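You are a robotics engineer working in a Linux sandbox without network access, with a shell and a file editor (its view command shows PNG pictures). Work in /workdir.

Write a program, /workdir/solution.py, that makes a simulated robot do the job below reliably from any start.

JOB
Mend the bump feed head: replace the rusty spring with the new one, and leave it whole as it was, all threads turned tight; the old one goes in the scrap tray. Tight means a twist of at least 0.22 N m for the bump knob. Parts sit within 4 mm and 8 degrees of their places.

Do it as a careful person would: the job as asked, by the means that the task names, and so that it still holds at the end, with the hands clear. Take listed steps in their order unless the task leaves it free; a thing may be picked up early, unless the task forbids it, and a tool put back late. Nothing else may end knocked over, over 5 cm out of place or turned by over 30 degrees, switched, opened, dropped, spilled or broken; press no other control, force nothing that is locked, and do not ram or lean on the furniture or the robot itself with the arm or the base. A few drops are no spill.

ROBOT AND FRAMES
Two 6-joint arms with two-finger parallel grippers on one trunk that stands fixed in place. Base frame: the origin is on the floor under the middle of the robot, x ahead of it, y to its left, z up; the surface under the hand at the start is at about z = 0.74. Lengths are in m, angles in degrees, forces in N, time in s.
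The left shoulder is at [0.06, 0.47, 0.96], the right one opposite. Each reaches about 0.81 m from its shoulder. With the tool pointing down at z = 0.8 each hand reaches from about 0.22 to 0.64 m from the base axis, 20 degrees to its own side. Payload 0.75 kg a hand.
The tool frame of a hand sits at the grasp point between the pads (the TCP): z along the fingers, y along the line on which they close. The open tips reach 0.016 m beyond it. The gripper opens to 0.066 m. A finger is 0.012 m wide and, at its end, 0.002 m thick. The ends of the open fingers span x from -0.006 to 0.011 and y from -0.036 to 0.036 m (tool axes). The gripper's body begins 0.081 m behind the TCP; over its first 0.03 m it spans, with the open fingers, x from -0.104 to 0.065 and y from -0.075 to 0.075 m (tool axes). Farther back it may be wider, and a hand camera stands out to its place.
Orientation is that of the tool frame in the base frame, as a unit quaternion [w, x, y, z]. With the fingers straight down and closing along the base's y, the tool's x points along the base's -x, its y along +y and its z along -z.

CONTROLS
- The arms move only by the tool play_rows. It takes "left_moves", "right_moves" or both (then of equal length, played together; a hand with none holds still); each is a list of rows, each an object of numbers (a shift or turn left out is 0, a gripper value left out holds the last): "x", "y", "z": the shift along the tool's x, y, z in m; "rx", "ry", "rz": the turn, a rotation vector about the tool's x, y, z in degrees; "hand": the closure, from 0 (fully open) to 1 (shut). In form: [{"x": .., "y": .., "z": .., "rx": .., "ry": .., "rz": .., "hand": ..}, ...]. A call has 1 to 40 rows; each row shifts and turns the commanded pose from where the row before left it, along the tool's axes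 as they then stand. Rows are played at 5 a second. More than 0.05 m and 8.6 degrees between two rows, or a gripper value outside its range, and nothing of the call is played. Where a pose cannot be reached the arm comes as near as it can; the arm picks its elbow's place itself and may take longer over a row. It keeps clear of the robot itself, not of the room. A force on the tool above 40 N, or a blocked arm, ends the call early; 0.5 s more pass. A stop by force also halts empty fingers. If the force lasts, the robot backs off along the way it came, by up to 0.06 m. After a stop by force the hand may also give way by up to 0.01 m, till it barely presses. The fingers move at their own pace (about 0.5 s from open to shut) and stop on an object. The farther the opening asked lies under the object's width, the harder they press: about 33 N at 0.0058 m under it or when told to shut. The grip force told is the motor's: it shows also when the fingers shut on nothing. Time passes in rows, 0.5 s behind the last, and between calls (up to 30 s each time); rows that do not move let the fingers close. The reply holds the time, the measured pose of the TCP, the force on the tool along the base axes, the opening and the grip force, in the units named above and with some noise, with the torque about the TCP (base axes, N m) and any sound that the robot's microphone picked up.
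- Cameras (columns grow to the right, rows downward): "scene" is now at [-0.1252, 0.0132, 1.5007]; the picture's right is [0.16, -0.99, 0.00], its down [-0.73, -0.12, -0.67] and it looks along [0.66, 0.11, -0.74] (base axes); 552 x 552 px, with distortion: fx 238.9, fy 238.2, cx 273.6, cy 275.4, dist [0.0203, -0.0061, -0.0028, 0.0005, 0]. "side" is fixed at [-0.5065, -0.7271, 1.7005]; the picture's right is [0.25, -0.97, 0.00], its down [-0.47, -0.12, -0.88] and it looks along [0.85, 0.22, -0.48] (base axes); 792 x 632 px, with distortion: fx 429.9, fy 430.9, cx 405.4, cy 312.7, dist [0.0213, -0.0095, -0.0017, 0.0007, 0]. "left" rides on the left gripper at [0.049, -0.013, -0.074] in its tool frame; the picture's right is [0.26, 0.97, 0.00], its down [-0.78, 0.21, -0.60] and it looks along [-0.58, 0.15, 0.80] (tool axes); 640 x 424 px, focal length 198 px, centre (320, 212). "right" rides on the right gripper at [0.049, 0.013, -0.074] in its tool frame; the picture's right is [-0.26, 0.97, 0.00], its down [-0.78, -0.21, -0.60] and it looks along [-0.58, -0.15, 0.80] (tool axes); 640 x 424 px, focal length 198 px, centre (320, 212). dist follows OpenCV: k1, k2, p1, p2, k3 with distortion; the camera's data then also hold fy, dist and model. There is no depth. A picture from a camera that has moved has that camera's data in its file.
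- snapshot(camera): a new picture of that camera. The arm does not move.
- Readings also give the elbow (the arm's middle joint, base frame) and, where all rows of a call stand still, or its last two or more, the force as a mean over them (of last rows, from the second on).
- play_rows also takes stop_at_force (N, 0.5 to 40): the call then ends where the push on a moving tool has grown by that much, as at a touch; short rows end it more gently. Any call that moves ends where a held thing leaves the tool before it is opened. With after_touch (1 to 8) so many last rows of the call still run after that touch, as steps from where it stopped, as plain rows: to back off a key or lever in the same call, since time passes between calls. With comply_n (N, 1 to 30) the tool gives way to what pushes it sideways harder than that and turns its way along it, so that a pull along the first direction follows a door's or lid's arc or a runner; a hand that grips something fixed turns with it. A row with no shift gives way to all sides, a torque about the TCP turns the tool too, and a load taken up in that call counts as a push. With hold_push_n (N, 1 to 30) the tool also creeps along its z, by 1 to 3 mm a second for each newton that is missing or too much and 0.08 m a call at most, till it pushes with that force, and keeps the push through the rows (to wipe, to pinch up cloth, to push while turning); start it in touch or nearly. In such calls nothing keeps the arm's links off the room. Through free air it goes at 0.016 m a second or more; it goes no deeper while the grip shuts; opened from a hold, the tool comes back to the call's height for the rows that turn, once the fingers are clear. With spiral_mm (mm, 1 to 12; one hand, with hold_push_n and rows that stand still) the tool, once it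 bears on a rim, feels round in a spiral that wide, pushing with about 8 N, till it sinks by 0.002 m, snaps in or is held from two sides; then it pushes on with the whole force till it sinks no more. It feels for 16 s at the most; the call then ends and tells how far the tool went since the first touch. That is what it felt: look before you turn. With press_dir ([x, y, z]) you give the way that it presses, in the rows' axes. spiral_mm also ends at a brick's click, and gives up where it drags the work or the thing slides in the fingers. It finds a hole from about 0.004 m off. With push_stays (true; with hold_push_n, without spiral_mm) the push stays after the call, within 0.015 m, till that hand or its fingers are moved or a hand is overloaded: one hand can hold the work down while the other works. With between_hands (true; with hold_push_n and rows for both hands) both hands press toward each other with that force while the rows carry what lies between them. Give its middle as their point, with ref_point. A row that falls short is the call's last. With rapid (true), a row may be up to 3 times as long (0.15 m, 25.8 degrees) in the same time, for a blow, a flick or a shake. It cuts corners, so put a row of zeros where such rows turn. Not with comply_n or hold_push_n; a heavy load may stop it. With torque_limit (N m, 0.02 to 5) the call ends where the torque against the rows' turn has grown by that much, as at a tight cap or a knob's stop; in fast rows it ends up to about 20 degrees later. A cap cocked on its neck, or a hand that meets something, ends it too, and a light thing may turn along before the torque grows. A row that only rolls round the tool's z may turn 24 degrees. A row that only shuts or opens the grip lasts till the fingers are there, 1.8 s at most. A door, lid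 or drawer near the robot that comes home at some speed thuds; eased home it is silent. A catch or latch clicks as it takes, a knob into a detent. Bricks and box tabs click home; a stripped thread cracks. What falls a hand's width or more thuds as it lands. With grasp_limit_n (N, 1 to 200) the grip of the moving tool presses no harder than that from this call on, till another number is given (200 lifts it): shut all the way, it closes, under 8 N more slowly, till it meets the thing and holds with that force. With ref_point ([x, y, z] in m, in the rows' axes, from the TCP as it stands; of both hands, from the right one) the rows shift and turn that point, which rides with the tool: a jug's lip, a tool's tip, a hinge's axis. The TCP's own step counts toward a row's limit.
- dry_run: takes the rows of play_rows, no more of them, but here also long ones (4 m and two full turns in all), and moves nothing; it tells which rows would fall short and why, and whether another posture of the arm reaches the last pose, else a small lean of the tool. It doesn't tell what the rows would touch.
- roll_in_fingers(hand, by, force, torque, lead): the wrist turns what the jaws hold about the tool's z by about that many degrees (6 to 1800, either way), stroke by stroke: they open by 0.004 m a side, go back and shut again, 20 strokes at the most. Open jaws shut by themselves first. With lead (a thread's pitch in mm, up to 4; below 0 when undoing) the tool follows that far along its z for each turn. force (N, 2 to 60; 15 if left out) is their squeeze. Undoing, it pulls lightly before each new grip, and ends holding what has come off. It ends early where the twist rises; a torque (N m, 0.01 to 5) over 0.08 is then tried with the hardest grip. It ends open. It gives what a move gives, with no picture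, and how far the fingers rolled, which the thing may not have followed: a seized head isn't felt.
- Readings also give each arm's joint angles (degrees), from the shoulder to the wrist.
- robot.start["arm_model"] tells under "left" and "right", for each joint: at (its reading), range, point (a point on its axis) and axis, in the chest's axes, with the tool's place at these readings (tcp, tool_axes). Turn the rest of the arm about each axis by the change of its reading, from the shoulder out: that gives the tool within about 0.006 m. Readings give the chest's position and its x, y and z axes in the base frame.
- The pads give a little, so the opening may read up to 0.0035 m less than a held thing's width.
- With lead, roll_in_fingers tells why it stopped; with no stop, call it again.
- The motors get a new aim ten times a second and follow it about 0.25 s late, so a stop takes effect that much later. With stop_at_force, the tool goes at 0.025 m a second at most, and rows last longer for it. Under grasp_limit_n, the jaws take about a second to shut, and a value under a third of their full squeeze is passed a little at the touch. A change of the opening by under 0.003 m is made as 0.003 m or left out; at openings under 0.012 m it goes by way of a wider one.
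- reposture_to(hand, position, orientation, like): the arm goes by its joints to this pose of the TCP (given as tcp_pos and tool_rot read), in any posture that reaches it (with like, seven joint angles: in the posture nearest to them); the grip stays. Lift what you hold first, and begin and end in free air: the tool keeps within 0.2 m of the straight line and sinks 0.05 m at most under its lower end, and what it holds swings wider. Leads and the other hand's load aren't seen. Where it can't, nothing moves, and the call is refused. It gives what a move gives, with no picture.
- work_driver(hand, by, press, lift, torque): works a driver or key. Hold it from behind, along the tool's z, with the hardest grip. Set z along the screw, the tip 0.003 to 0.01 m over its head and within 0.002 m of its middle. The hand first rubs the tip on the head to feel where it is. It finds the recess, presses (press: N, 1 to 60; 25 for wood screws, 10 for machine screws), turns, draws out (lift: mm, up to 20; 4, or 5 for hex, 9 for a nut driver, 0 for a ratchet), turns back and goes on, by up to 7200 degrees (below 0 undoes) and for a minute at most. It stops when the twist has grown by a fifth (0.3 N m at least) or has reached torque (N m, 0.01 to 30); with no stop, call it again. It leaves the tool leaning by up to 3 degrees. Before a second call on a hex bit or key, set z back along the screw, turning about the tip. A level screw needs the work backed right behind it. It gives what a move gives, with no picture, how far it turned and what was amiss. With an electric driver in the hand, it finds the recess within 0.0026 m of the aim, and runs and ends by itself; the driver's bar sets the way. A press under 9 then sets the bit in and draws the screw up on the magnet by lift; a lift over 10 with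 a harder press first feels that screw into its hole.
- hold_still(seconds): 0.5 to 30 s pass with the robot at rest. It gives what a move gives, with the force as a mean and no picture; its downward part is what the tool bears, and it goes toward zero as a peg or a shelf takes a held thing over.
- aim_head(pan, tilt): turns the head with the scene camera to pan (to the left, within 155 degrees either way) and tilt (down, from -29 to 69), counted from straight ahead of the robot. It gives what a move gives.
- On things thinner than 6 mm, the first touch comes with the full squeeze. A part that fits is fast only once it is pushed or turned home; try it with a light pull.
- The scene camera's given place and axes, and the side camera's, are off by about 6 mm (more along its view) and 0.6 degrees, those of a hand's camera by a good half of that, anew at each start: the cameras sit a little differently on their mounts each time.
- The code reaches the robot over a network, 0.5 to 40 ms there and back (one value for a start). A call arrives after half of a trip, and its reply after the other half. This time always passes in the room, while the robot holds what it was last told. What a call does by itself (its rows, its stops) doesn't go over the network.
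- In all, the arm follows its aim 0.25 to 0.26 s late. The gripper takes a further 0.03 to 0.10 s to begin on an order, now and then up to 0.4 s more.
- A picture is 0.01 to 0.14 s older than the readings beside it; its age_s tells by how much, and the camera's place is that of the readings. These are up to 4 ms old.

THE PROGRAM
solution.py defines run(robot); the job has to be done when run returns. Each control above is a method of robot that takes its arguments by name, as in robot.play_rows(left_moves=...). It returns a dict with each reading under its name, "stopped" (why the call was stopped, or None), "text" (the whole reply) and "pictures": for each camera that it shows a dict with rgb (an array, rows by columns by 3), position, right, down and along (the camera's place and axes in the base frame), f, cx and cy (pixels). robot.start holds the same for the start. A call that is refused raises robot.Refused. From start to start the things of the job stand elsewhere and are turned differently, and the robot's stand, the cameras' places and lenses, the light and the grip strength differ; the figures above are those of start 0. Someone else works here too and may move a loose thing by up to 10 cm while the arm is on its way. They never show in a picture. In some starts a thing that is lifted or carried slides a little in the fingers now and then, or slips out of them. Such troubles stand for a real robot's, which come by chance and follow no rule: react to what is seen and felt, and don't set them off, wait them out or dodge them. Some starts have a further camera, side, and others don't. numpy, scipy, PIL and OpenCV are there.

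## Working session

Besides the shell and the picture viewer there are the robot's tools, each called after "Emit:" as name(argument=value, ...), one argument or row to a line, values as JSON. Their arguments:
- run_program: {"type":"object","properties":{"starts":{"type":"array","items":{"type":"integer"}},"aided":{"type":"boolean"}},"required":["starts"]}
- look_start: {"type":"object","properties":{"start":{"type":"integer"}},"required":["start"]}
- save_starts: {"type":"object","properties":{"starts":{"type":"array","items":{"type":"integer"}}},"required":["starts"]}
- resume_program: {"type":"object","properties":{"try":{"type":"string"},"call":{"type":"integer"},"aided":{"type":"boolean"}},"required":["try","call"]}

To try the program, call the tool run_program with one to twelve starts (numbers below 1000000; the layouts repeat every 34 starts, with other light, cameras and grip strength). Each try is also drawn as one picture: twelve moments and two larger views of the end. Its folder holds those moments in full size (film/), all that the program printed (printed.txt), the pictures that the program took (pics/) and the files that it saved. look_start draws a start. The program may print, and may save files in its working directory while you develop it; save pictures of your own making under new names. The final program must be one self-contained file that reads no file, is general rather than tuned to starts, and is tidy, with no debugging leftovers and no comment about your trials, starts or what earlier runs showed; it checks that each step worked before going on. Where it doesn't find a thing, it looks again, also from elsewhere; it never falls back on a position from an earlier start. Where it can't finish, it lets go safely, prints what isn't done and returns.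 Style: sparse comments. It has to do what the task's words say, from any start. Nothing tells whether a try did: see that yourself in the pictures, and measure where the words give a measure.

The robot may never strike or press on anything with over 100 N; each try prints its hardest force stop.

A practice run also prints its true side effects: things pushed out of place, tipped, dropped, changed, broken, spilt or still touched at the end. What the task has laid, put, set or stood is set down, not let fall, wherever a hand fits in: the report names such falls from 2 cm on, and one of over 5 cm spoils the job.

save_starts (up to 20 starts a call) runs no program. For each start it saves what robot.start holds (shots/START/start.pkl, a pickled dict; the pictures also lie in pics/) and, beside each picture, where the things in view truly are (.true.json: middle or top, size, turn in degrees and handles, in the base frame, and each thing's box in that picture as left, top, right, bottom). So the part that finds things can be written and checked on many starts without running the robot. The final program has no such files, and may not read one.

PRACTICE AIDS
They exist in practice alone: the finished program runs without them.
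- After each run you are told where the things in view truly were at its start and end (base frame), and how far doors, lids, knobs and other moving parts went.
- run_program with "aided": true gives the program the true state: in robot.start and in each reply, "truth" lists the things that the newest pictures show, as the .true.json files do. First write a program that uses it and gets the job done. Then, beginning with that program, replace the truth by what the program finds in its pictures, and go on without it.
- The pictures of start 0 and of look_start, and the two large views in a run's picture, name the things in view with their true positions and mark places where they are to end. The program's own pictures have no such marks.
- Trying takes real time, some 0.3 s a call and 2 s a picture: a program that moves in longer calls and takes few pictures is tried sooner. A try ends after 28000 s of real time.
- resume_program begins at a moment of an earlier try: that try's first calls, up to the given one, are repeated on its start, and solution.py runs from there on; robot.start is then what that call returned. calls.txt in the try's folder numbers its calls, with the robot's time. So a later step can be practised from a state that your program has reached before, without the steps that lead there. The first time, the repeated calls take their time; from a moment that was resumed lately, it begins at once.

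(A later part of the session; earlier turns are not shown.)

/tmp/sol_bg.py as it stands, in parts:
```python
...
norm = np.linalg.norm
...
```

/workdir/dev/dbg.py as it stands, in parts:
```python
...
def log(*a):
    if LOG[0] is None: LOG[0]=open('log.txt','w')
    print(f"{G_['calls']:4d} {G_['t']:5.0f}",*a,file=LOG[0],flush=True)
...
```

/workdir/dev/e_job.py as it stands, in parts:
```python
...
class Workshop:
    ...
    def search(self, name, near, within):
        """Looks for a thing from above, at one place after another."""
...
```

```bash
cd /workdir; mkdir -p bak && cp -r dev bak/019; grep -A400 "===== 9" runs/019_start1/log.txt | cut -c1-175
```

```text
 232   296 ===== 9 putting the cover in
 233   300    l travel.go 13 p [-87.6 188.5  76.2] e [-1.7  1.3  1. ] F [ 1 -1  3] Tz -0.03 gap 56.4   
 234   300  LOOK l False 0.0 0 [0. 0. 0. 0. 0. 0.]
 234   300  CAND cover [('[-84.9 189.8]', 0, 0.83)]
 234   300  FIT cover 0.77 219 from [-84.9 189.8   0. ] to [-85.6 189.6   0.7] tilt 0.3
 235   301    l grasp.set_gap 2 p [-88.3 188.8  75.8] e [-0.7  0.2 -0.4] F [ 0 -1 -3] Tz 0.15 gap 65.6   
 236   302    l take.grasp 4 p [-84.5 189.5  49.4] e [0.1 0.3 0.7] F [ 0 -3  3] Tz 0.12 gap 65.6   
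 237   304    l take.grasp 4 p [-84.6 190.   31. ] e [0.  0.7 0.3] F [2 1 3] Tz -0.01 gap 65.6   
 238   305    l close_on.set_gap 2 p [-84.4 190.1  30.9] e [ 0.2  0.1 -0.1] F [-2 -2 -1] Tz 0.04 gap 48.6   
 239   308       TRUTH head cover [0.372, 0.178, 0.87] yaw -93.0 tilt 1 [0.856, 0.884]
 239   308    l travel.go 12 p [  2.4  -3.  146.2] e [ 1.8 -2.4 -3.3] F [-7  6  0] Tz 0.05 gap 48.6 foot 116.1  
 240   308  LOOK l True 0.9 98 [-0.1  0.1 -0.2  0.  -0.  -0. ]
 240   308  FIT cover 0.51 175 from [  1.   -2.2 116.2] to [  2.1  -3.4 114.7] tilt 1.4
 241   309       TRUTH head cover [0.368, 0.181, 0.866] yaw -95.0 tilt 3 [0.85, 0.883]
 241   309    l put_on.thread_on 2 p [ -1.4  -0.2 145. ] e [-0.5 -0.2 -0.1] F [ 8 -6 -1] Tz -0.06 gap 48.6 foot 113.3  
 242   310       TRUTH head cover [0.368, 0.181, 0.861] yaw -95.0 tilt 3 [0.843, 0.878]
 242   310    l steer.step 3 p [ -1.4   0.5 139.6] e [-0.5  0.6 -0.5] F [1 0 4] Tz -0.06 gap 48.6 foot 107.9  
 243   311       TRUTH head cover [0.368, 0.181, 0.856] yaw -95.0 tilt 3 [0.839, 0.873]
 243   311    l steer.step 2 p [ -1.2   0.2 134.8] e [-0.8  0.6 -0.3] F [ 1 -1  3] Tz -0.15 gap 48.6 foot 103.1  
 244   312       TRUTH head cover [0.368, 0.181, 0.851] yaw -95.0 tilt 3 [0.834, 0.868]
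 244   312    l steer.step 2 p [ -1.    0.3 129.4] e [-0.5  0.7 -0.7] F [ 0 -1  4] Tz -0.1 gap 48.6 foot 97.7  
 245   313       TRUTH head cover [0.368, 0.181, 0.846] yaw -95.0 tilt 3 [0.829, 0.863]
 245   313    l steer.step 2 p [ -0.9   0.3 124.7] e [-0.5  0.7 -0.5] F [-1  0  3] Tz -0.09 gap 48.6 foot 92.9  
 246   313  LOOK l True 0.69 93 [ 0.2 -0.   0.1  0.  -0.  -0. ]
 246   313  FIT cover 0.53 184 from [-0.2  0.3 93.1] to [-0.7  1.  90.6] tilt 1.8
 247   314       TRUTH head cover [0.369, 0.181, 0.841] yaw -95.0 tilt 2 [0.825, 0.857]
 247   314    l steer.step 3 p [ -0.6  -0.  119.8] e [ 0.   0.6 -0.6] F [ 8 -6 -2] Tz -0.1 gap 48.6 foot 85.6  
 248   315       TRUTH head cover [0.368, 0.18, 0.839] yaw -95.0 tilt 2 [0.824, 0.854]
 248   315    l steer.step 1 p [ -1.8  -0.5 117.9] e [-0.7  0.1 -0. ] F [ 6 -5 -2] Tz -0.04 gap 49.6 foot 83.6  
 249   316       TRUTH head cover [0.368, 0.18, 0.832] yaw -95.0 tilt 1 [0.817, 0.847]
 249   316    l lower.step 4 p [ -2.1   0.  110.6] e [-1.   0.6  0.7] F [2 0 3] Tz -0.06 gap 51.0 foot 76.4  
 250   317       TRUTH head cover [0.368, 0.181, 0.824] yaw -95.0 tilt 1 [0.809, 0.839]
 250   317    l lower.step 3 p [ -2.   -0.1 102.7] e [-0.9  0.5  0.8] F [ 2 -1  2] Tz -0.09 gap 51.0 foot 68.5  
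 251   318       TRUTH head cover [0.368, 0.181, 0.82] yaw -95.0 tilt 1 [0.805, 0.835]
 251   318    l lower.step 2 p [-2.  -0.1 98.9] e [-0.9  0.5  1.2] F [1 0 4] Tz -0.08 gap 51.0 foot 64.7  
 252   319    l lower.step 1 p [-1.5 -0.9 97.2] e [-0.4 -0.3  1.9] F [1 0 3] Tz -0.02 gap 51.0 foot 63.0  
 253   320       TRUTH head cover [0.369, 0.179, 0.817] yaw -95.0 tilt 1 [0.802, 0.832]
 253   320    l lower.step 1 p [-0.7 -1.4 95.6] e [ 0.4 -0.8  2.7] F [ 3 -1  3] Tz -0.02 gap 51.0 foot 61.4  
 254   320       TRUTH head cover [0.369, 0.18, 0.814] yaw -95.0 tilt 1 [0.798, 0.829]
 254   320    l lower.step 1 p [-0.5 -0.8 92.6] e [ 0.6 -0.2  2.1] F [2 0 4] Tz -0.07 gap 51.0 foot 58.4  
 255   321    l lower.step 1 p [-0.3 -1.1 92.3] e [ 0.8 -0.5  4.2] F [0 2 8] Tz -0.12 gap 51.0 foot 58.1  
 256   322    l lower.step 1 p [ 0.1 -1.2 92.1] e [ 1.2 -0.7  6.5] F [-1  2 11] Tz -0.05 gap 51.0 foot 57.9  
 257   322    l press_home.step 1 p [ 0.3 -1.2 91.3] e [ 1.4 -0.7  7.3] F [ 0  1 14] Tz -0.1 gap 51.0 foot 57.1  
 258   323    l press_home.step 1 p [ 0.5 -1.2 90.9] e [ 1.5 -0.6  8.6] F [ 0  2 16] Tz -0.1 gap 51.0 foot 56.7  
 259   324    l press_home.step 1 p [ 0.7 -1.4 90.9] e [ 1.8 -0.8 10.3] F [-2  3 19] Tz -0.06 gap 51.0 foot 56.7  
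 260   324    l press_home.step 1 p [ 0.7 -1.4 90.8] e [ 1.8 -0.8 11.9] F [-2  3 20] Tz -0.05 gap 51.0 foot 56.6  
 261   325    l press_home.step 1 p [ 0.7 -0.6 89.7] e [ 1.7 -0.  12.5] F [-2  3 24] Tz -0.03 gap 51.0 foot 55.5  ['heard: snap']
 262   326    l release.set_gap 2 p [ 0.6  1.3 89.7] e [-0.1  1.9  0. ] F [-1  0 -1] Tz -0.02 gap 66.0   
 263   328    l put_on.release 5 p [  0.5   2.2 134.7] e [-0.   0.9 -0. ] F [ 0  0 -4] Tz 0.06 gap 66.0   
 264   328  LOOK l True 0.74 314 [-0.1  0.   0.5 -0.  -0.1  0. ]
 264   328  FIT cover 0.73 209 from [ 0.   0.  58.3] to [ 0.1 -0.  58.1] tilt 0.1
 264   328 ===== 10 putting the knob in
 265   331    l travel.go 10 p [-101.8   86.7   64.9] e [-1.7  2.7  0.8] F [ 1 -1  3] Tz -0.05 gap 66.0   
 266   331  LOOK l True 0.82 465 [ 0.  -0.3  0.6  0.2 -0.1 -0.1]
 266   331  CAND knob [('[-96.9  85.8]', 0, 0.76)]
 266   331  FIT knob 0.81 85 from [-96.9  85.8   0. ] to [-98.9  84.5  -0.4] tilt 0.1
 267   332    l grasp.set_gap 2 p [-101.    86.9   64.2] e [ 0.6  0.5 -0.8] F [-1 -1 -2] Tz -0.08 gap 66.0   
 268   333    l take.grasp 4 p [-96.9  86.   35.7] e [ 2.   1.5 -0.4] F [ 0 -2  4] Tz 0.06 gap 66.0   
 269   334    l take.grasp 3 p [-97.5  85.5  19.4] e [1.4 1.  1.4] F [2 0 3] Tz 0.01 gap 66.0   
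 270   335    l grasp.settle 2 p [-97.3  85.1  18.1] e [1.5 0.6 0.1] F [-3  4  2] Tz 0.04 gap 66.0   
 271   336    l grasp.settle 2 p [-97.5  83.7  19.8] e [ 1.4 -0.8  1.7] F [ 4 -4 -4] Tz 0.04 gap 66.0   
 272   337    l grasp.settle 2 p [-98.7  85.   17.9] e [ 0.2  0.5 -0.2] F [ 2 -1  2] Tz -0.01 gap 66.0   
 273   338    l close_on.set_gap 2 p [-98.4  85.4  17.8] e [ 0.2  0.4 -0.1] F [1 0 0] Tz -0.05 gap 43.5   
 274   341       TRUTH bump knob [0.367, 0.174, 0.87] yaw -21.0 tilt 1 [0.858, 0.882]
 274   341    l travel.go 10 p [ -3.   -5.8 135.9] e [-3.  -5.8 -2. ] F [-7  5  0] Tz 0.08 gap 43.5 foot 117.7  
 275   343       TRUTH bump knob [0.367, 0.176, 0.87] yaw 134.0 tilt 1 [0.858, 0.882]
 275   343    l put_on.spin 7 p [ -2.7  -5.8 136. ] e [-1.3 -5.7 -1.9] F [-4  3  1] Tz -0.04 gap 43.5 foot 117.8  
 276   343  LOOK l True 0.79 182 [-0.2 -0.   0.3  0.   0.  -0. ]
 276   343  FIT knob 0.67 57 from [ -2.6  -4.7 118.1] to [ -2.9  -4.3 119.5] tilt 2.1
 277   344       TRUTH bump knob [0.37, 0.181, 0.873] yaw 134.0 tilt 3 [0.86, 0.886]
 277   344    l put_on.thread_on 2 p [ -0.3  -0.5 138.5] e [-0.6 -0.5  0.3] F [ 6 -6 -2] Tz 0.08 gap 43.5 foot 121.7  
 278   345       TRUTH bump knob [0.371, 0.182, 0.867] yaw 134.0 tilt 4 [0.854, 0.881]
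 278   345    l steer.step 3 p [  0.6   1.  133.1] e [-0.2  0.7 -0.2] F [ 0 -1  3] Tz 0.02 gap 43.5 foot 116.2  
 279   346       TRUTH bump knob [0.371, 0.182, 0.861] yaw 133.0 tilt 3 [0.848, 0.874]
 279   346    l steer.step 2 p [  1.2   1.  127.2] e [ 0.6  1.4 -1.2] F [1 0 3] Tz -0.02 gap 43.5 foot 110.3  
 280   346  LOOK l True 0.79 169 [-0.5  0.1  0.3 -0.  -0.   0. ]
 280   346  FIT knob 0.72 58 from [  1.6   1.9 110.6] to [  1.4   2.1 110.2] tilt 1.8
 281   347       TRUTH bump knob [0.372, 0.18, 0.859] yaw 134.0 tilt 4 [0.845, 0.873]
 281   347    l steer.step 3 p [  1.6  -0.7 124.4] e [1.5 0.1 1. ] F [ 6 -6 -2] Tz 0.03 gap 43.5 foot 107.1  
 282   348       TRUTH bump knob [0.371, 0.181, 0.855] yaw 134.0 tilt 5 [0.841, 0.869]
 282   348    l steer.step 1 p [  0.6  -0.  121. ] e [1.4 0.  1.4] F [ 6 -6 -2] Tz -0.01 gap 43.5 foot 103.7  
 283   349       TRUTH bump knob [0.37, 0.182, 0.852] yaw 134.0 tilt 5 [0.838, 0.866]
 283   349    l lower.step 2 p [ -0.2   0.7 117.9] e [0.6 0.8 0.8] F [ 0 -1  3] Tz -0.08 gap 43.5 foot 100.7  
 284   349       TRUTH bump knob [0.37, 0.181, 0.85] yaw 134.0 tilt 5 [0.836, 0.864]
 284   349    l lower.step 1 p [ -0.9  -0.3 115.6] e [-0.2 -0.3  1. ] F [0 0 8] Tz -0.01 gap 43.5 foot 98.4  
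 285   350    l lower.step 1 p [ -0.7  -0.4 115.6] e [-0.  -0.3  3.5] F [-1 -1 10] Tz 0.04 gap 43.5 foot 98.4  
 286   355    l screw_on.spin 14 p [ -0.3  -0.4 115.3] e [0.3 0.3 4.4] F [-2  0 11] Tz 0.12 gap 43.5 foot 98.2  
 287   356       TRUTH bump knob [0.37, 0.18, 0.848] yaw 177.0 tilt 0 [0.837, 0.86]
 287   356    l regrip.set_gap 2 p [ -0.4  -0.1 115.3] e [-0.1  0.4 -0.1] F [-2  1 -1] Tz 0.07 gap 65.6   
 288   360    l regrip.spin 14 p [  0.1  -0.9 115.4] e [ 0.5 -1.   0.1] F [ 3 -3 -1] Tz -0.02 gap 65.6   
 289   360    l regrip.settle 2 p [  1.    0.6 115.4] e [ 1.   0.6 -0.4] F [-6  6  1] Tz -0.07 gap 65.6   
 290   362    l close_on.set_gap 2 p [ -0.9  -0.7 115.5] e [-1.9 -1.2  0. ] F [ 1 -1  1] Tz 0.02 gap 44.9   
 291   366    l screw_on.spin 14 p [ -0.5  -1.  114.8] e [-1.7 -1.1  0.6] F [ 0 -2  2] Tz 0.17 gap 44.9 foot 96.7  
 292   367    l regrip.set_gap 2 p [ -0.2  -1.3 114.8] e [ 0.4 -0.2  0. ] F [-1  2 -1] Tz -0.15 gap 66.0   
 293   370    l regrip.spin 14 p [ -0.6  -1.  115.3] e [ 0.1 -0.4  0.4] F [ 1 -1 -2] Tz -0.1 gap 66.0   
 294   372    l close_on.set_gap 2 p [ -0.8  -0.8 115.3] e [-0.2  0.1  0. ] F [ 1 -2  0] Tz 0.01 gap 44.2   
 295   377    l screw_on.spin 14 p [ -0.1  -1.4 114.7] e [0.3 0.1 0.7] F [-1  0  1] Tz 0.1 gap 44.2 foot 95.6  
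 296   378    l regrip.set_gap 2 p [ -0.1  -1.4 114.9] e [ 0.  -0.   0.1] F [-2  2  0] Tz -0.08 gap 66.0   
 297   381    l regrip.spin 14 p [ -0.2  -1.  115. ] e [ 0.  -0.2  0.2] F [-2  1  0] Tz -0.12 gap 66.0   
 298   382    l regrip.settle 1 p [  1.1   0.3 113.2] e [ 1.1  0.3 -0.2] F [-5  6  0] Tz -0.06 gap 66.0   
 299   384    l close_on.set_gap 2 p [ -1.   -0.4 113.2] e [-2.1 -0.8  0. ] F [-1  0  0] Tz 0.03 gap 44.2   
 300   387    l screw_on.spin 14 p [ -1.   -0.9 112.5] e [-2.2 -0.7  0.5] F [-3  1  0] Tz 0.13 gap 44.2 foot 94.2  
 301   388    l regrip.set_gap 2 p [ -0.9  -1.  112.6] e [ 0.1 -0.1  0.1] F [-2  1 -1] Tz -0.08 gap 66.0   
 302   391    l regrip.spin 14 p [ -0.8  -0.7 112.9] e [ 0.3 -0.4  0.3] F [-2  2 -1] Tz 0.0 gap 66.0   
 303   393    l close_on.set_gap 2 p [ -1.   -0.7 112.9] e [-0.3  0.   0. ] F [-3  1  0] Tz 0.07 gap 44.9   
 304   396    l screw_on.spin 14 p [ -0.7  -1.3 112.1] e [-0.1  0.   0.5] F [ 1 -1  3] Tz 0.14 gap 44.9 foot 92.9  
 305   397    l regrip.set_gap 2 p [ -0.7  -1.2 112.1] e [ 0.  0. -0.] F [ 0 -1  0] Tz -0.08 gap 66.0   
 306   401    l regrip.spin 14 p [ -0.7  -1.2 112.4] e [ 0.2 -0.5  0.3] F [ 0  2 -1] Tz -0.06 gap 66.0   
 307   402    l close_on.set_gap 2 p [ -0.9  -1.2 112.4] e [-0.2  0.1  0. ] F [-3  1  0] Tz 0.04 gap 43.9   
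 308   406    l screw_on.spin 14 p [ -0.6  -1.5 111.5] e [-0.1  0.3  0.4] F [-1  0  0] Tz 0.07 gap 43.9 foot 91.7  
 309   407    l regrip.set_gap 2 p [ -0.5  -1.5 111.5] e [ 0.1 -0.  -0. ] F [-1  1 -1] Tz 0.01 gap 66.0   
 310   410    l regrip.spin 14 p [  0.3  -1.5 111.7] e [ 1.  -0.6  0.2] F [ 1 -1 -1] Tz -0.09 gap 66.0   
 311   411    l regrip.settle 1 p [  0.4  -0.2 109.8] e [ 0.4 -0.2 -0. ] F [ 1 -1  3] Tz 0.04 gap 66.0   
 312   413    l close_on.set_gap 2 p [ -0.9  -0.9 109.1] e [-1.3 -0.6 -0.7] F [-1 -1  1] Tz 0.0 gap 44.5   
 313   416    l screw_on.spin 14 p [ -0.6  -1.2 108.3] e [-1.2 -0.4 -0.3] F [0 0 1] Tz 0.11 gap 44.5 foot 90.4  
 314   417    l regrip.set_gap 2 p [ -0.5  -1.1 108.3] e [0.1 0.1 0. ] F [ 0 -1 -1] Tz 0.02 gap 66.0   
 315   421    l regrip.spin 14 p [ -0.9  -0.8 108.4] e [-0.2 -0.2  0.1] F [-3  4  0] Tz -0.09 gap 66.0   
 316   423    l close_on.set_gap 2 p [ -0.9  -0.8 108.5] e [-0.1 -0.   0.1] F [-1  2  1] Tz 0.05 gap 44.9   
 317   427    l screw_on.spin 14 p [  2.6  -0.5 107.6] e [0. 0. 0.] F [ 2 -2  2] Tz -0.51 gap 43.9 foot 89.2 stopped in row 13 (left hand): the torque grew by the amount asked
 318   428    l tighten.spin 1 p [  2.5  -0.4 107.7] e [-0.1  0.1  0. ] F [-1  1  1] Tz 0.31 gap 43.9 foot 89.3  
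 319   429    l tighten.spin 1 p [  2.8  -0.3 107.6] e [0.3 0.2 0. ] F [ 0 -1 -1] Tz 0.64 gap 43.9 foot 89.3  
 320   430    l release.set_gap 2 p [  1.   -2.7 105.3] e [-1.9 -2.4 -2.3] F [ 6 -5 -1] Tz -0.13 gap 63.9   
 321   431    l put_on.release 5 p [ -1.4  -3.8 149.5] e [-2.4 -1.2 -0.9] F [ 0 -1 -5] Tz -0.06 gap 63.9   
 322   433    l put_on.spin 6 p [ -0.7  -3.6 150.5] e [-2.7 -1.8  0.2] F [ 1  0 -5] Tz -0.1 gap 63.9   
 323   433  LOOK l True 0.78 211 [ 0.1 -0.1  0.5 -0.  -0.1 -0. ]
 323   433  FIT knob 0.68 85 from [ 0.  0. 89.] to [ 0.5 -0.  88.4] tilt 1.2
 323   433 ===== 11 scrapping the old spring
 324   436    l park.go 9 p [-106.7  213.8  270. ] e [-7.8 -3.4 -0. ] F [ 5 -4  2] Tz -0.05 gap 63.9   
 325   440    r travel.go 18 p [-100.7 -158.2   78.3] e [-3.   5.6  6.1] F [1 2 3] Tz -0.12 gap 66.0   
 326   440  LOOK r True 0.88 431 [-1.8 -2.1 -0.5  0.3  0.8  0.2]
 326   440  CAND old spring [('[ -98.9 -162.2]', 0, 0.75)]
 326   440  FIT old spring 0.84 105 from [ -98.9 -162.2    0. ] to [-100.2 -163.3   -1.6] tilt 0.2
 327   441    r grasp.set_gap 2 p [-102.8 -159.5   77.5] e [-0.2  0.6 -0.3] F [ 2  4 -1] Tz 0.09 gap 42.2   
 328   442    r take.grasp 5 p [-100.7 -162.9   42.1] e [-0.9 -0.5 -1.4] F [ 0 -1  3] Tz 0.09 gap 42.2   
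 329   444    r take.grasp 4 p [ -98.7 -160.6   27. ] e [1.1 1.8 1.5] F [ -6 -11   2] Tz -0.09 gap 42.2   
 330   445    r grasp.settle 2 p [ -99.2 -163.5   24.4] e [ 0.7 -1.2 -1. ] F [ 7 12 -4] Tz -0.03 gap 42.2   
 331   446    r close_on.set_gap 2 p [ -99.5 -164.2   24.6] e [-0.3 -0.7  0.2] F [-3 -6  0] Tz 0.1 gap 23.1   
 332   449       TRUTH rusty spring [0.388, -0.076, 0.88] yaw -127.0 tilt 1 [0.867, 0.893]
 332   449    r travel.go 12 p [   0.6 -255.3  151. ] e [-0.1 -0.7 -2.1] F [ 9 11  0] Tz -0.08 gap 23.1 foot 124.9  
 333   449  LOOK r False 0.0 0 [0. 0. 0. 0. 0. 0.]
 333   449  CAND tray [('[   5.1 -250.2]', 84, 0.93), ('[   1.1 -280.2]', 90, 0.58), ('[ -24.9 -254.2]', 126, 0.52), ('[   5.1 -220.2]', 90, 0.5)]
 334   452       TRUTH rusty spring [0.393, -0.068, 0.775] yaw -126.0 tilt 0 [0.762, 0.788]
 334   452    r travel.go 7 p [   5.2 -248.5   45.6] e [0.4 2.1 1.4] F [-8 -9  1] Tz -0.08 gap 23.1 foot 19.4  
 335   454       TRUTH rusty spring [0.397, -0.063, 0.771] yaw -126.0 tilt 2 [0.757, 0.784]
 335   454    r lower.step 3 p [   9.7 -244.    41.8] e [4.9 6.5 5.7] F [-1 -1  2] Tz -0.02 gap 23.1 foot 15.7  
 336   455       TRUTH rusty spring [0.397, -0.064, 0.762] yaw -126.0 tilt 1 [0.748, 0.775]
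 336   455    r lower.step 3 p [   8.9 -244.5   32.4] e [4.2 6.1 4.3] F [-4 -4  3] Tz 0.05 gap 23.1 foot 6.3  
 337   455       TRUTH rusty spring [0.397, -0.063, 0.758] yaw -126.0 tilt 1 [0.745, 0.771]
 337   455    r lower.step 1 p [   9.1 -244.5   28.8] e [4.3 6.1 4.2] F [-4 -4  3] Tz 0.0 gap 23.1 foot 2.7  
 338   456    r lower.step 1 p [   9.2 -244.2   28.1] e [4.4 6.4 6.9] F [-5 -6  7] Tz 0.02 gap 23.1 foot 1.9  
 339   457    r release.set_gap 2 p [  11.6 -241.6   31.9] e [2.4 2.6 2.7] F [-5 -8  1] Tz 0.01 gap 42.2   
 340   459    r set_down.release 6 p [  13.5 -238.6   77.1] e [1.9 2.9 0.2] F [-1 -1 -4] Tz 0.04 gap 42.2   
 341   462    r park.go 15 p [-101.  -580.8  266.6] e [-2.1  1.  -3.4] F [5 3 1] Tz -0.13 gap 42.2   
 341   462 # DONE
 341   462 # real 424 cpu 13
```

```bash
cd /workdir && grep -A22 "===== 8" runs/019_start20/log.txt | cut -c1-330
```

```text
 240   331 ===== 8 putting the spool in
 241   335    r travel.go 14 p [-138.9 -174.9   90.1] e [-4.4 -3.5  0.1] F [0 1 3] Tz -0.01 gap 48.0   
 242   335  LOOK r True 0.71 339 [-1.4 -1.6  0.7  0.2 -0.5 -0.3]
 242   335  CAND spool [('[-135.  -174.6]', 0, 0.96)]
 242   335  FIT spool 0.75 202 from [-135.  -174.6    0. ] to [-135.  -174.8    1.1] tilt 0.3
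 243   336    r grasp.set_gap 2 p [-139.4 -175.9   90.5] e [ 0.9  0.4 -0.4] F [ 4  2 -2] Tz 0.02 gap 57.0   
 244   337    r take.grasp 4 p [-134.4 -173.8   63.5] e [-0.2  0.3 -0.7] F [-5 -4  2] Tz -0.07 gap 57.0   
 245   339    r take.grasp 4 p [-135.1 -174.6   46.4] e [-0.9 -0.4  0.2] F [2 1 3] Tz -0.06 gap 57.0   
 246   340    r close_on.set_gap 2 p [-134.7 -173.9   46.4] e [0.5 0.6 0.1] F [1 2 0] Tz -0.01 gap 36.9   
 247   342       TRUTH wound spool [0.355, -0.243, 0.765] yaw -91.0 tilt 0 [0.74, 0.789]
 247   342    r travel.go 13 p [-131.7 -172.8  157.5] e [0. 0. 0.] F [0 2 0] Tz -0.02 gap 0.0 foot 112.2 stopped in row 5 (right hand): the held thing left the tool; the commanded pose is now the measured one 
 247   342 # STOP stopped in row 5 (right hand): the held thing left the tool; the commanded pose is now the measured  
 247   342 # FAILED in 8 putting the spool in Failed('the spool is not in the fingers')
 247   342 Traceback (most recent call last):
  File "solution.py", line 1358, in run
    step(*args)
    ~~~~^^^^^^^
  File "solution.py", line 1211, in put_on
    self.travel(arm, raised(T, STUD + 18 - SEAT[name]))
    ~~~~~~~~~~~^^^^^^^^^^^^^^^^^^^^^^^^^^^^^^^^^^^^^^^^
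  File "solution.py", line 829, in travel
    self.go(arm, T)
    ~~~~~~~^^^^^^^^
```

View /workdir/runs/019_start1/film.png

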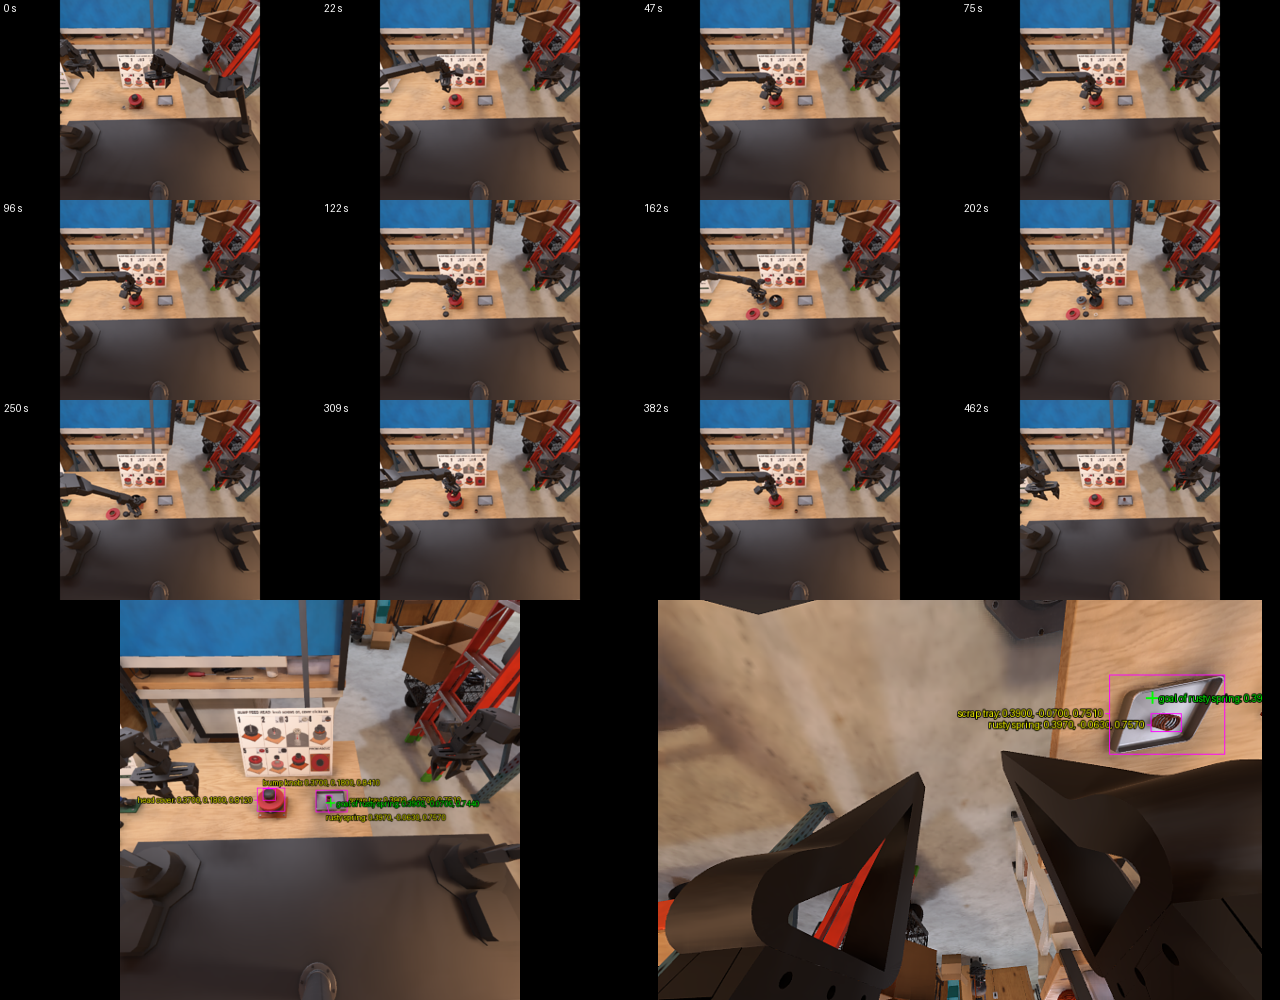

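```bash
cd /workdir && cat > dig.py <<'EOF'
import sys,re,glob,numpy as np
def vec(s): return np.array([float(x) for x in s.split()])
for d in sorted(glob.glob(f'runs/{sys.argv[1]}_start*'),key=lambda d:int(d.split('start')[1])):
    if len(sys.argv)>2 and d.split('start')[1] not in sys.argv[2:]: continue
    out=[]; step=''; fmax=0; last={}; held=None; tz=[]; low=[]; prev=''; gaps=[]
    for l in open(d+'/log.txt'):
        n=l.split()[0] if l.strip() else ''
        if '=====' in l: step=l.split('===== ')[1].split()[0]
        m=re.search(r'FIT (.+?) ([\d.]+) (\d+) from \[(.*?)\] to \[(.*?)\] tilt ([\d.]+)',l)
        if m:
            q=float(m[2]); sh=np.linalg.norm(vec(m[4])-vec(m[5])); t=float(m[6])
            if (q<.5 or sh>4.5 or t>4) and 'FIT' not in prev: out.append(f'{n}:s{step} fit {m[1]} q{q} d{sh:.0f} t{t:.0f}')
        m=re.search(r' [lr] (\S+) \d+ p \[(.*?)\] e \[(.*?)\] F \[(.*?)\] Tz (\S+) gap (\S+)( foot (\S+))?',l)
        if m:
            F=vec(m[4]); 
            if abs(F[2])>19 and 'press_home' not in m[1] and 'pull' not in m[1]: out.append(f'{n}:{m[1]} Fz{F[2]:.0f}')
            if 'snap' in l: out.append(f'snap@{F[2]:.0f}')
            if 'heard' in l and 'snap' not in l and 'pop' not in l: out.append(f"{n}:{l[l.index('heard'):].strip()[:30]}")
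            if 'tighten' in m[1]: tz.append(m[5])
            if 'lift_out' in m[1] and int(step)>5 and 'lift_out' not in prev: out.append(f'{n}:s{step} retry')
            if 'take.grasp' in m[1] and F[2]>7 or 'take_off.grasp' in m[1] and F[2]>7: out.append(f'{n}:grasp touch {F[2]:.0f}')
            held=m[8] is not None; pm=m[1]
        m=re.search(r'TRUTH (.+?) \[(.*?)\] yaw (\S+) tilt (\S+) \[(.*?)\]',l)
        if m:
            c=np.array(eval('['+m[2]+']')); z=eval('['+m[5]+']')[0]
            if m[1] in last and abs(z-.74)<.002 and abs(last[m[1]][1]-.74)<.002 and np.linalg.norm(c-last[m[1]][0])>.008: out.append(f'{n}:MOVED {m[1]} {np.linalg.norm(c-last[m[1]][0])*1e3:.0f}')
            if float(m[4])>7 and (m[1] not in last or last[m[1]][2]<=7): out.append(f'{n}:TILT {m[1]} {m[4]} z{(z-.74)*1e3:.0f}')
            last[m[1]]=(c,z,float(m[4]))
        if ' # ' in l and not re.search('# (head|real|DONE)',l): out.append(n+':'+l.split(' # ')[1].strip()[:70])
        if 'TRUTH' not in l: prev=l
    print(d.split('start')[1],'|','; '.join(out),'| Tz',*tz[-4:])
EOF
python3 dig.py 019
```

```text
1 | snap@24 | Tz 0.31 0.64
2 | 155:s6 fit spring q0.3 d4 t0; 159:s6 fit spring q0.41 d6 t0; 173:s6 fit spring q0.68 d5 t0; 259:s9 fit cover q0.48 d1 t1; snap@25 | Tz 0.13 0.57
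3 | 113:TILT thrust ring 23 z72; 113:s4 fit ring q0.26 d1 t3; 123:s4 fit ring q0.55 d2 t14; 163:s6 fit spring q0.48 d3 t0; 252:s9 fit cover q0.43 d2 t0; 259:s9 fit cover q0.43 d2 t0; snap@18 | Tz 0.29 0.34 0.46 0.5
8 | 123:TILT thrust ring 24 z73; 123:s4 fit ring q0.34 d2 t3; 132:s4 fit ring q0.59 d3 t16; 159:s6 fit spring q0.67 d5 t0; 175:s6 fit spring q0.75 d5 t0; 219:TILT thrust ring 9 z84; 219:s7 retry; 222:s7 fit ring q0.62 d1 t6; 274:s9 fit cover q0.49 d2 t1; snap@23 | Tz 0.37 0.66
12 | 193:MOVED wound spool 78; 195:MOVED wound spool 9; 209:TILT thrust ring 14 z79; 210:s7 retry; 268:s9 fit cover q0.49 d2 t1; snap@23 | Tz 0.29 0.36 0.42 0.62
20 | 153:MOVED new spring 58; 154:s6 fit spring q0.62 d6 t0; 155:MOVED new spring 20; 156:s6 fit spring q0.53 d5 t0; 158:s6 fit spring q0.41 d5 t0; 193:TILT new spring 8 z60; 219:TILT thrust ring 12 z79; 220:s7 retry; 247:MOVED wound spool 16; 247:STOP stopped in row 5 (right hand): the held thing left the tool; the ; 247:FAILED in 8 putting the spool in Failed('the spool is not in the finge | Tz
25 | 243:s9 fit cover q0.44 d1 t1; 252:s9 retry; snap@28; 298:s10 retry; 309:s10 retry | Tz 0.46 0.43 0.67
33 | 153:s6 fit spring q0.59 d6 t0; 197:s7 retry; 209:s7 retry; 220:lower.step Fz20; 221:s7 retry; 224:s7 fit ring q0.53 d1 t5; 282:s9 fit cover q0.47 d1 t1; snap@22 | Tz 0.27 0.55
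```

```bash
cd /workdir && awk '$1>=186 && $1<=240' runs/019_start33/log.txt | cut -c1-150
```

```text
 186   252    l close_on.set_gap 2 p [ 50.6 127.2  16.7] e [1.  0.2 0.3] F [-1  0  0] Tz -0.03 gap 28.0   
 187   255       TRUTH thrust ring [0.372, 0.23, 0.863] yaw -89.0 tilt 1 [0.858, 0.867]
 187   255    l travel.go 12 p [  1.7  -0.6 135.7] e [ 0.1  0.8 -0.2] F [-5  5  0] Tz -0.1 gap 28.0 foot 119.2  
 188   255  LOOK l True 0.74 346 [ 0.1  0.1 -0.2  0.   0.1 -0. ]
 188   255  FIT ring 0.6 82 from [  1.    1.2 118.5] to [  1.4   0.6 119.2] tilt 0.6
 189   256       TRUTH thrust ring [0.371, 0.229, 0.857] yaw -89.0 tilt 1 [0.852, 0.861]
 189   256    l put_on.thread_on 2 p [  1.3  -1.1 129.4] e [ 0.1 -0.4  0.1] F [ 1 -2  3] Tz 0.11 gap 28.0 foot 113.5  
 190   257       TRUTH thrust ring [0.371, 0.23, 0.851] yaw -89.0 tilt 1 [0.846, 0.856]
 190   257    l steer.step 2 p [  1.5  -0.  123.8] e [ 0.3  0.7 -0.5] F [ 0 -2  3] Tz 0.09 gap 28.0 foot 107.9  
 191   258       TRUTH thrust ring [0.372, 0.23, 0.847] yaw -89.0 tilt 1 [0.842, 0.851]
 191   258    l steer.step 2 p [  2.1  -0.3 119.1] e [ 1.1  0.9 -0.3] F [1 0 3] Tz 0.02 gap 28.0 foot 103.1  
 192   258  LOOK l True 0.72 324 [0.2 0.3 0.1 0.  0.1 0. ]
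 192   258  FIT ring 0.57 82 from [  1.4   0.7 103. ] to [  1.2   0.8 103.5] tilt 0.1
 193   259       TRUTH thrust ring [0.371, 0.23, 0.841] yaw -89.0 tilt 1 [0.837, 0.846]
 193   259    l steer.step 2 p [  1.8  -0.1 114.3] e [ 1.3  1.5 -0.3] F [1 1 3] Tz 0.02 gap 28.0 foot 98.8  
 194   260       TRUTH thrust ring [0.37, 0.229, 0.837] yaw -90.0 tilt 1 [0.832, 0.841]
 194   260    l steer.step 2 p [  0.4  -1.5 109.4] e [ 0.2  0.6 -0.4] F [1 0 3] Tz -0.09 gap 28.0 foot 93.9  
 195   261       TRUTH thrust ring [0.371, 0.229, 0.83] yaw -90.0 tilt 1 [0.825, 0.835]
 195   261    l lower.step 3 p [  1.3  -2.1 102.7] e [ 1.1 -0.   0.9] F [1 0 6] Tz -0.02 gap 28.0 foot 87.2  
 196   262       TRUTH thrust ring [0.371, 0.229, 0.829] yaw -90.0 tilt 6 [0.823, 0.836]
 196   262    l lower.step 3 p [  1.5  -2.3 101.3] e [ 1.2 -0.2  7.5] F [-1  2 16] Tz -0.05 gap 28.0 foot 85.8  
 197   263       TRUTH thrust ring [0.371, 0.229, 0.835] yaw -90.0 tilt 7 [0.828, 0.842]
 197   263    l lift_out.step 3 p [  1.6  -1.1 107.9] e [0.1 0.5 0.7] F [ 0 -1 -4] Tz -0.04 gap 28.0 foot 92.5  
 198   264       TRUTH thrust ring [0.371, 0.229, 0.845] yaw -90.0 tilt 7 [0.838, 0.851]
 198   264    l lift_out.step 3 p [  1.7  -1.  117.2] e [0.4 0.4 0.3] F [ 0  0 -5] Tz -0.1 gap 28.0 foot 101.7  
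 199   266       TRUTH thrust ring [0.371, 0.229, 0.859] yaw -89.0 tilt 6 [0.852, 0.865]
 199   266    l lift_out.step 5 p [  1.9  -1.1 131.5] e [0.7 0.3 1. ] F [ 1 -1 -4] Tz 0.06 gap 28.0 foot 116.0  
 200   266  LOOK l True 0.74 342 [-0.2 -0.  -0.3 -0.   0.1 -0. ]
 200   266  FIT ring 0.58 80 from [  1.   -0.3 115.4] to [  1.1  -0.1 114.9] tilt 3.1
 201   267       TRUTH thrust ring [0.371, 0.23, 0.858] yaw -89.0 tilt 3 [0.852, 0.864]
 201   267    l put_on.thread_on 3 p [  0.6  -0.4 130.3] e [0.  0.1 0.9] F [ 6 -6 -2] Tz 0.03 gap 28.0 foot 114.3  
 202   268       TRUTH thrust ring [0.371, 0.23, 0.852] yaw -89.0 tilt 3 [0.847, 0.858]
 202   268    l steer.step 3 p [  0.4  -0.  124.6] e [-0.2  0.5  0.1] F [ 1 -1  3] Tz 0.09 gap 28.0 foot 108.5  
 203   269       TRUTH thrust ring [0.372, 0.231, 0.847] yaw -89.0 tilt 3 [0.842, 0.853]
 203   269    l steer.step 2 p [  1.1   0.7 119.4] e [ 0.5  1.2 -0. ] F [ 0 -2  3] Tz 0.07 gap 28.0 foot 103.4  
 204   269  LOOK l True 0.77 323 [ 0.   0.2  0.1  0.  -0.  -0. ]
 204   269  FIT ring 0.57 81 from [  1.3   1.5 103.2] to [  1.3   1.4 103.2] tilt 1.0
 205   270       TRUTH thrust ring [0.37, 0.23, 0.842] yaw -89.0 tilt 3 [0.837, 0.848]
 205   270    l steer.step 2 p [ -0.1  -0.2 114.5] e [-0.2  0.9 -0.4] F [ 1 -1  2] Tz 0.01 gap 28.0 foot 98.3  
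 206   271       TRUTH thrust ring [0.371, 0.23, 0.838] yaw -89.0 tilt 2 [0.832, 0.843]
 206   271    l steer.step 2 p [  0.1   0.  109.9] e [-0.   1.1 -0.6] F [-1  0  3] Tz -0.08 gap 28.0 foot 93.8  
 207   272       TRUTH thrust ring [0.371, 0.229, 0.831] yaw -89.0 tilt 2 [0.825, 0.836]
 207   272    l lower.step 3 p [  1.1  -0.6 103.5] e [1.  0.4 1. ] F [1 0 3] Tz -0.06 gap 28.0 foot 87.4  
 208   273       TRUTH thrust ring [0.371, 0.229, 0.829] yaw -89.0 tilt 4 [0.823, 0.835]
 208   273    l lower.step 3 p [  1.1  -0.7 101.4] e [1.  0.3 6.9] F [-4  1 17] Tz -0.04 gap 28.0 foot 85.3  
 209   274       TRUTH thrust ring [0.371, 0.23, 0.835] yaw -89.0 tilt 4 [0.829, 0.841]
 209   274    l lift_out.step 3 p [  1.   -0.4 108.1] e [0.3 0.1 0.7] F [ 0  1 -5] Tz 0.01 gap 28.0 foot 91.9  
 210   275       TRUTH thrust ring [0.372, 0.229, 0.845] yaw -89.0 tilt 4 [0.839, 0.851]
 210   275    l lift_out.step 3 p [  1.3  -0.6 118. ] e [ 0.9 -0.3  1. ] F [ 0  0 -4] Tz 0.0 gap 28.0 foot 101.9  
 211   277       TRUTH thrust ring [0.371, 0.23, 0.858] yaw -89.0 tilt 4 [0.852, 0.864]
 211   277    l lift_out.step 5 p [  1.    0.  131.1] e [1.1 0.1 0.5] F [ 0  0 -5] Tz -0.08 gap 28.0 foot 114.9  
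 212   277  LOOK l True 0.76 342 [ 0.1  0.1 -0.2  0.1 -0.  -0. ]
 212   277  FIT ring 0.53 81 from [  1.2   0.3 114.2] to [  1.1   0.4 114.3] tilt 2.6
 213   278       TRUTH thrust ring [0.372, 0.229, 0.859] yaw -89.0 tilt 2 [0.854, 0.864]
 213   278    l put_on.thread_on 1 p [  1.1  -0.9 131. ] e [ 1.  -1.   1.5] F [ 6 -5 -2] Tz -0.01 gap 28.0 foot 114.9  
 214   279       TRUTH thrust ring [0.37, 0.231, 0.852] yaw -89.0 tilt 1 [0.847, 0.857]
 214   279    l steer.step 3 p [ -1.    0.8 124.4] e [-0.3 -0.1 -0.1] F [ 0 -2  2] Tz -0.05 gap 28.0 foot 108.3  
 215   280       TRUTH thrust ring [0.369, 0.232, 0.846] yaw -89.0 tilt 2 [0.841, 0.852]
 215   280    l steer.step 2 p [ -1.9   1.8 118.5] e [-1.9  1.3 -1. ] F [-3  1  2] Tz -0.04 gap 28.0 foot 102.4  
 216   280  LOOK l True 0.75 326 [ 0.1 -0.1  0.2  0.1 -0.1 -0. ]
 216   280  FIT ring 0.62 80 from [ -1.5   1.7 102.2] to [ -1.8   2.  102.7] tilt 0.2
 217   281       TRUTH thrust ring [0.369, 0.231, 0.84] yaw -89.0 tilt 2 [0.835, 0.846]
 217   281    l steer.step 2 p [ -1.2   1.1 112.9] e [-2.8  2.1 -2. ] F [-2  1  2] Tz -0.02 gap 28.0 foot 97.3  
 218   282       TRUTH thrust ring [0.372, 0.229, 0.838] yaw -89.0 tilt 2 [0.832, 0.843]
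 218   282    l steer.step 1 p [  1.4  -0.6 110. ] e [-1.3  1.4 -1.6] F [0 1 2] Tz -0.06 gap 28.0 foot 94.4  
 219   283       TRUTH thrust ring [0.373, 0.228, 0.832] yaw -89.0 tilt 2 [0.827, 0.837]
 219   283    l lower.step 3 p [  2.4  -1.6 104. ] e [-0.3  0.3  0.4] F [0 0 6] Tz 0.08 gap 28.0 foot 88.4  
 220   284       TRUTH thrust ring [0.373, 0.228, 0.831] yaw -89.0 tilt 5 [0.825, 0.837]
 220   284    l lower.step 3 p [  2.6  -1.8 103. ] e [-0.1  0.2  7.4] F [-3  3 20] Tz 0.05 gap 28.0 foot 87.4  
 221   285       TRUTH thrust ring [0.371, 0.23, 0.837] yaw -89.0 tilt 6 [0.83, 0.843]
 221   285    l lift_out.step 3 p [  0.   -0.  108.8] e [-1.5  1.  -0.2] F [ 4 -4 -4] Tz -0.04 gap 28.0 foot 93.2  
 222   286       TRUTH thrust ring [0.372, 0.229, 0.847] yaw -89.0 tilt 6 [0.84, 0.853]
 222   286    l lift_out.step 4 p [  1.5  -0.7 118.8] e [-0.1  0.3  0.2] F [ 1  0 -5] Tz -0.02 gap 28.0 foot 103.3  
 223   288       TRUTH thrust ring [0.372, 0.229, 0.86] yaw -89.0 tilt 6 [0.853, 0.866]
 223   288    l lift_out.step 5 p [  1.5  -1.  131.9] e [ 0.4 -0.2  1.1] F [ 1  0 -6] Tz -0.04 gap 28.0 foot 116.3  
 224   288  LOOK l True 0.79 356 [ 0.4  0.1  0.1  0.1 -0.1 -0. ]
 224   288  FIT ring 0.53 78 from [  2.   -0.5 115.6] to [  1.4  -0.1 116.3] tilt 4.7
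 225   289       TRUTH thrust ring [0.371, 0.229, 0.857] yaw -89.0 tilt 2 [0.852, 0.862]
 225   289    l put_on.thread_on 3 p [ -0.1  -0.6 129.3] e [ 0.1 -0.8  1. ] F [ 5 -5 -1] Tz 0.09 gap 28.0 foot 114.4  
 226   290       TRUTH thrust ring [0.371, 0.23, 0.851] yaw -89.0 tilt 2 [0.846, 0.856]
 226   290    l steer.step 3 p [ -0.5   0.7 123.2] e [-0.2 -0.1 -0.1] F [1 0 3] Tz -0.03 gap 28.0 foot 108.3  
 227   291       TRUTH thrust ring [0.371, 0.23, 0.846] yaw -89.0 tilt 2 [0.841, 0.851]
 227   291    l steer.step 2 p [ -0.    0.5 118.1] e [ 0.2 -0.3 -0.2] F [0 0 2] Tz -0.05 gap 28.0 foot 103.2  
 228   291  LOOK l True 0.73 321 [ 0.1  0.2  0.2  0.2 -0.1  0. ]
 228   291  FIT ring 0.55 79 from [  0.7   0.7 102.7] to [ -0.    0.9 104. ] tilt 0.7
 229   292       TRUTH thrust ring [0.373, 0.23, 0.842] yaw -88.0 tilt 2 [0.837, 0.847]
 229   292    l steer.step 3 p [  1.3   0.8 113.6] e [1.2 0.4 0.1] F [-4  2  1] Tz 0.02 gap 28.0 foot 100.0  
 230   293       TRUTH thrust ring [0.374, 0.229, 0.838] yaw -89.0 tilt 2 [0.833, 0.843]
 230   293    l steer.step 2 p [  2.   -0.1 109.6] e [2.3 0.1 1.2] F [-2  3  2] Tz -0.01 gap 28.0 foot 96.0  
 231   294       TRUTH thrust ring [0.372, 0.229, 0.833] yaw -88.0 tilt 2 [0.828, 0.839]
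 231   294    l steer.step 1 p [  0.1  -0.  105.3] e [ 1.3  0.2 -0.6] F [-6  4  1] Tz 0.01 gap 28.0 foot 91.7  
 232   295       TRUTH thrust ring [0.37, 0.23, 0.826] yaw -89.0 tilt 2 [0.82, 0.831]
 232   295    l lower.step 4 p [-1.4  0.7 97.6] e [-0.2  0.9 -0.4] F [1 0 3] Tz -0.03 gap 28.0 foot 83.9  
 233   296       TRUTH thrust ring [0.37, 0.23, 0.818] yaw -89.0 tilt 2 [0.813, 0.823]
 233   296    l lower.step 3 p [-1.6  0.4 89.7] e [-0.4  0.6 -0.2] F [1 1 4] Tz -0.08 gap 28.0 foot 76.1  
 234   298       TRUTH thrust ring [0.37, 0.229, 0.809] yaw -89.0 tilt 2 [0.804, 0.814]
 234   298    l lower.step 3 p [-1.5 -0.3 80.6] e [-0.3 -0.2 -1.3] F [0 0 3] Tz -0.01 gap 28.0 foot 67.0  
 235   298       TRUTH thrust ring [0.37, 0.229, 0.805] yaw -89.0 tilt 2 [0.8, 0.81]
 235   298    l lower.step 1 p [-1.3 -0.3 77. ] e [-0.  -0.1 -1. ] F [ 0 -1  4] Tz 0.02 gap 28.0 foot 63.4  
 236   299    l lower.step 1 p [-1.3 -0.2 76.7] e [-0. -0.  1.] F [-2  2  9] Tz -0.03 gap 28.0 foot 63.1  
 237   300    l lower.step 1 p [-1.2 -0.3 76.6] e [ 0.  -0.1  3.1] F [-3  3 13] Tz 0.02 gap 28.0 foot 63.0  
 238   301    l release.set_gap 2 p [-0.9 -0.6 76.8] e [ 0.3 -0.3  0.2] F [-1  0 -1] Tz 0.05 gap 47.9   
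 239   302    l put_on.release 5 p [ -0.5   0.5 122.2] e [0.3 1.1 0.4] F [ 1  0 -6] Tz -0.06 gap 47.9   
 240   302  LOOK l True 0.79 398 [-0.1  0.2 -0.3  0.1 -0.1  0. ]
 240   302  FIT ring 0.76 78 from [ 0.  0. 60.] to [-1.1 -0.2 62.6] tilt 0.2
 240   302 ===== 8 putting the spool in
```

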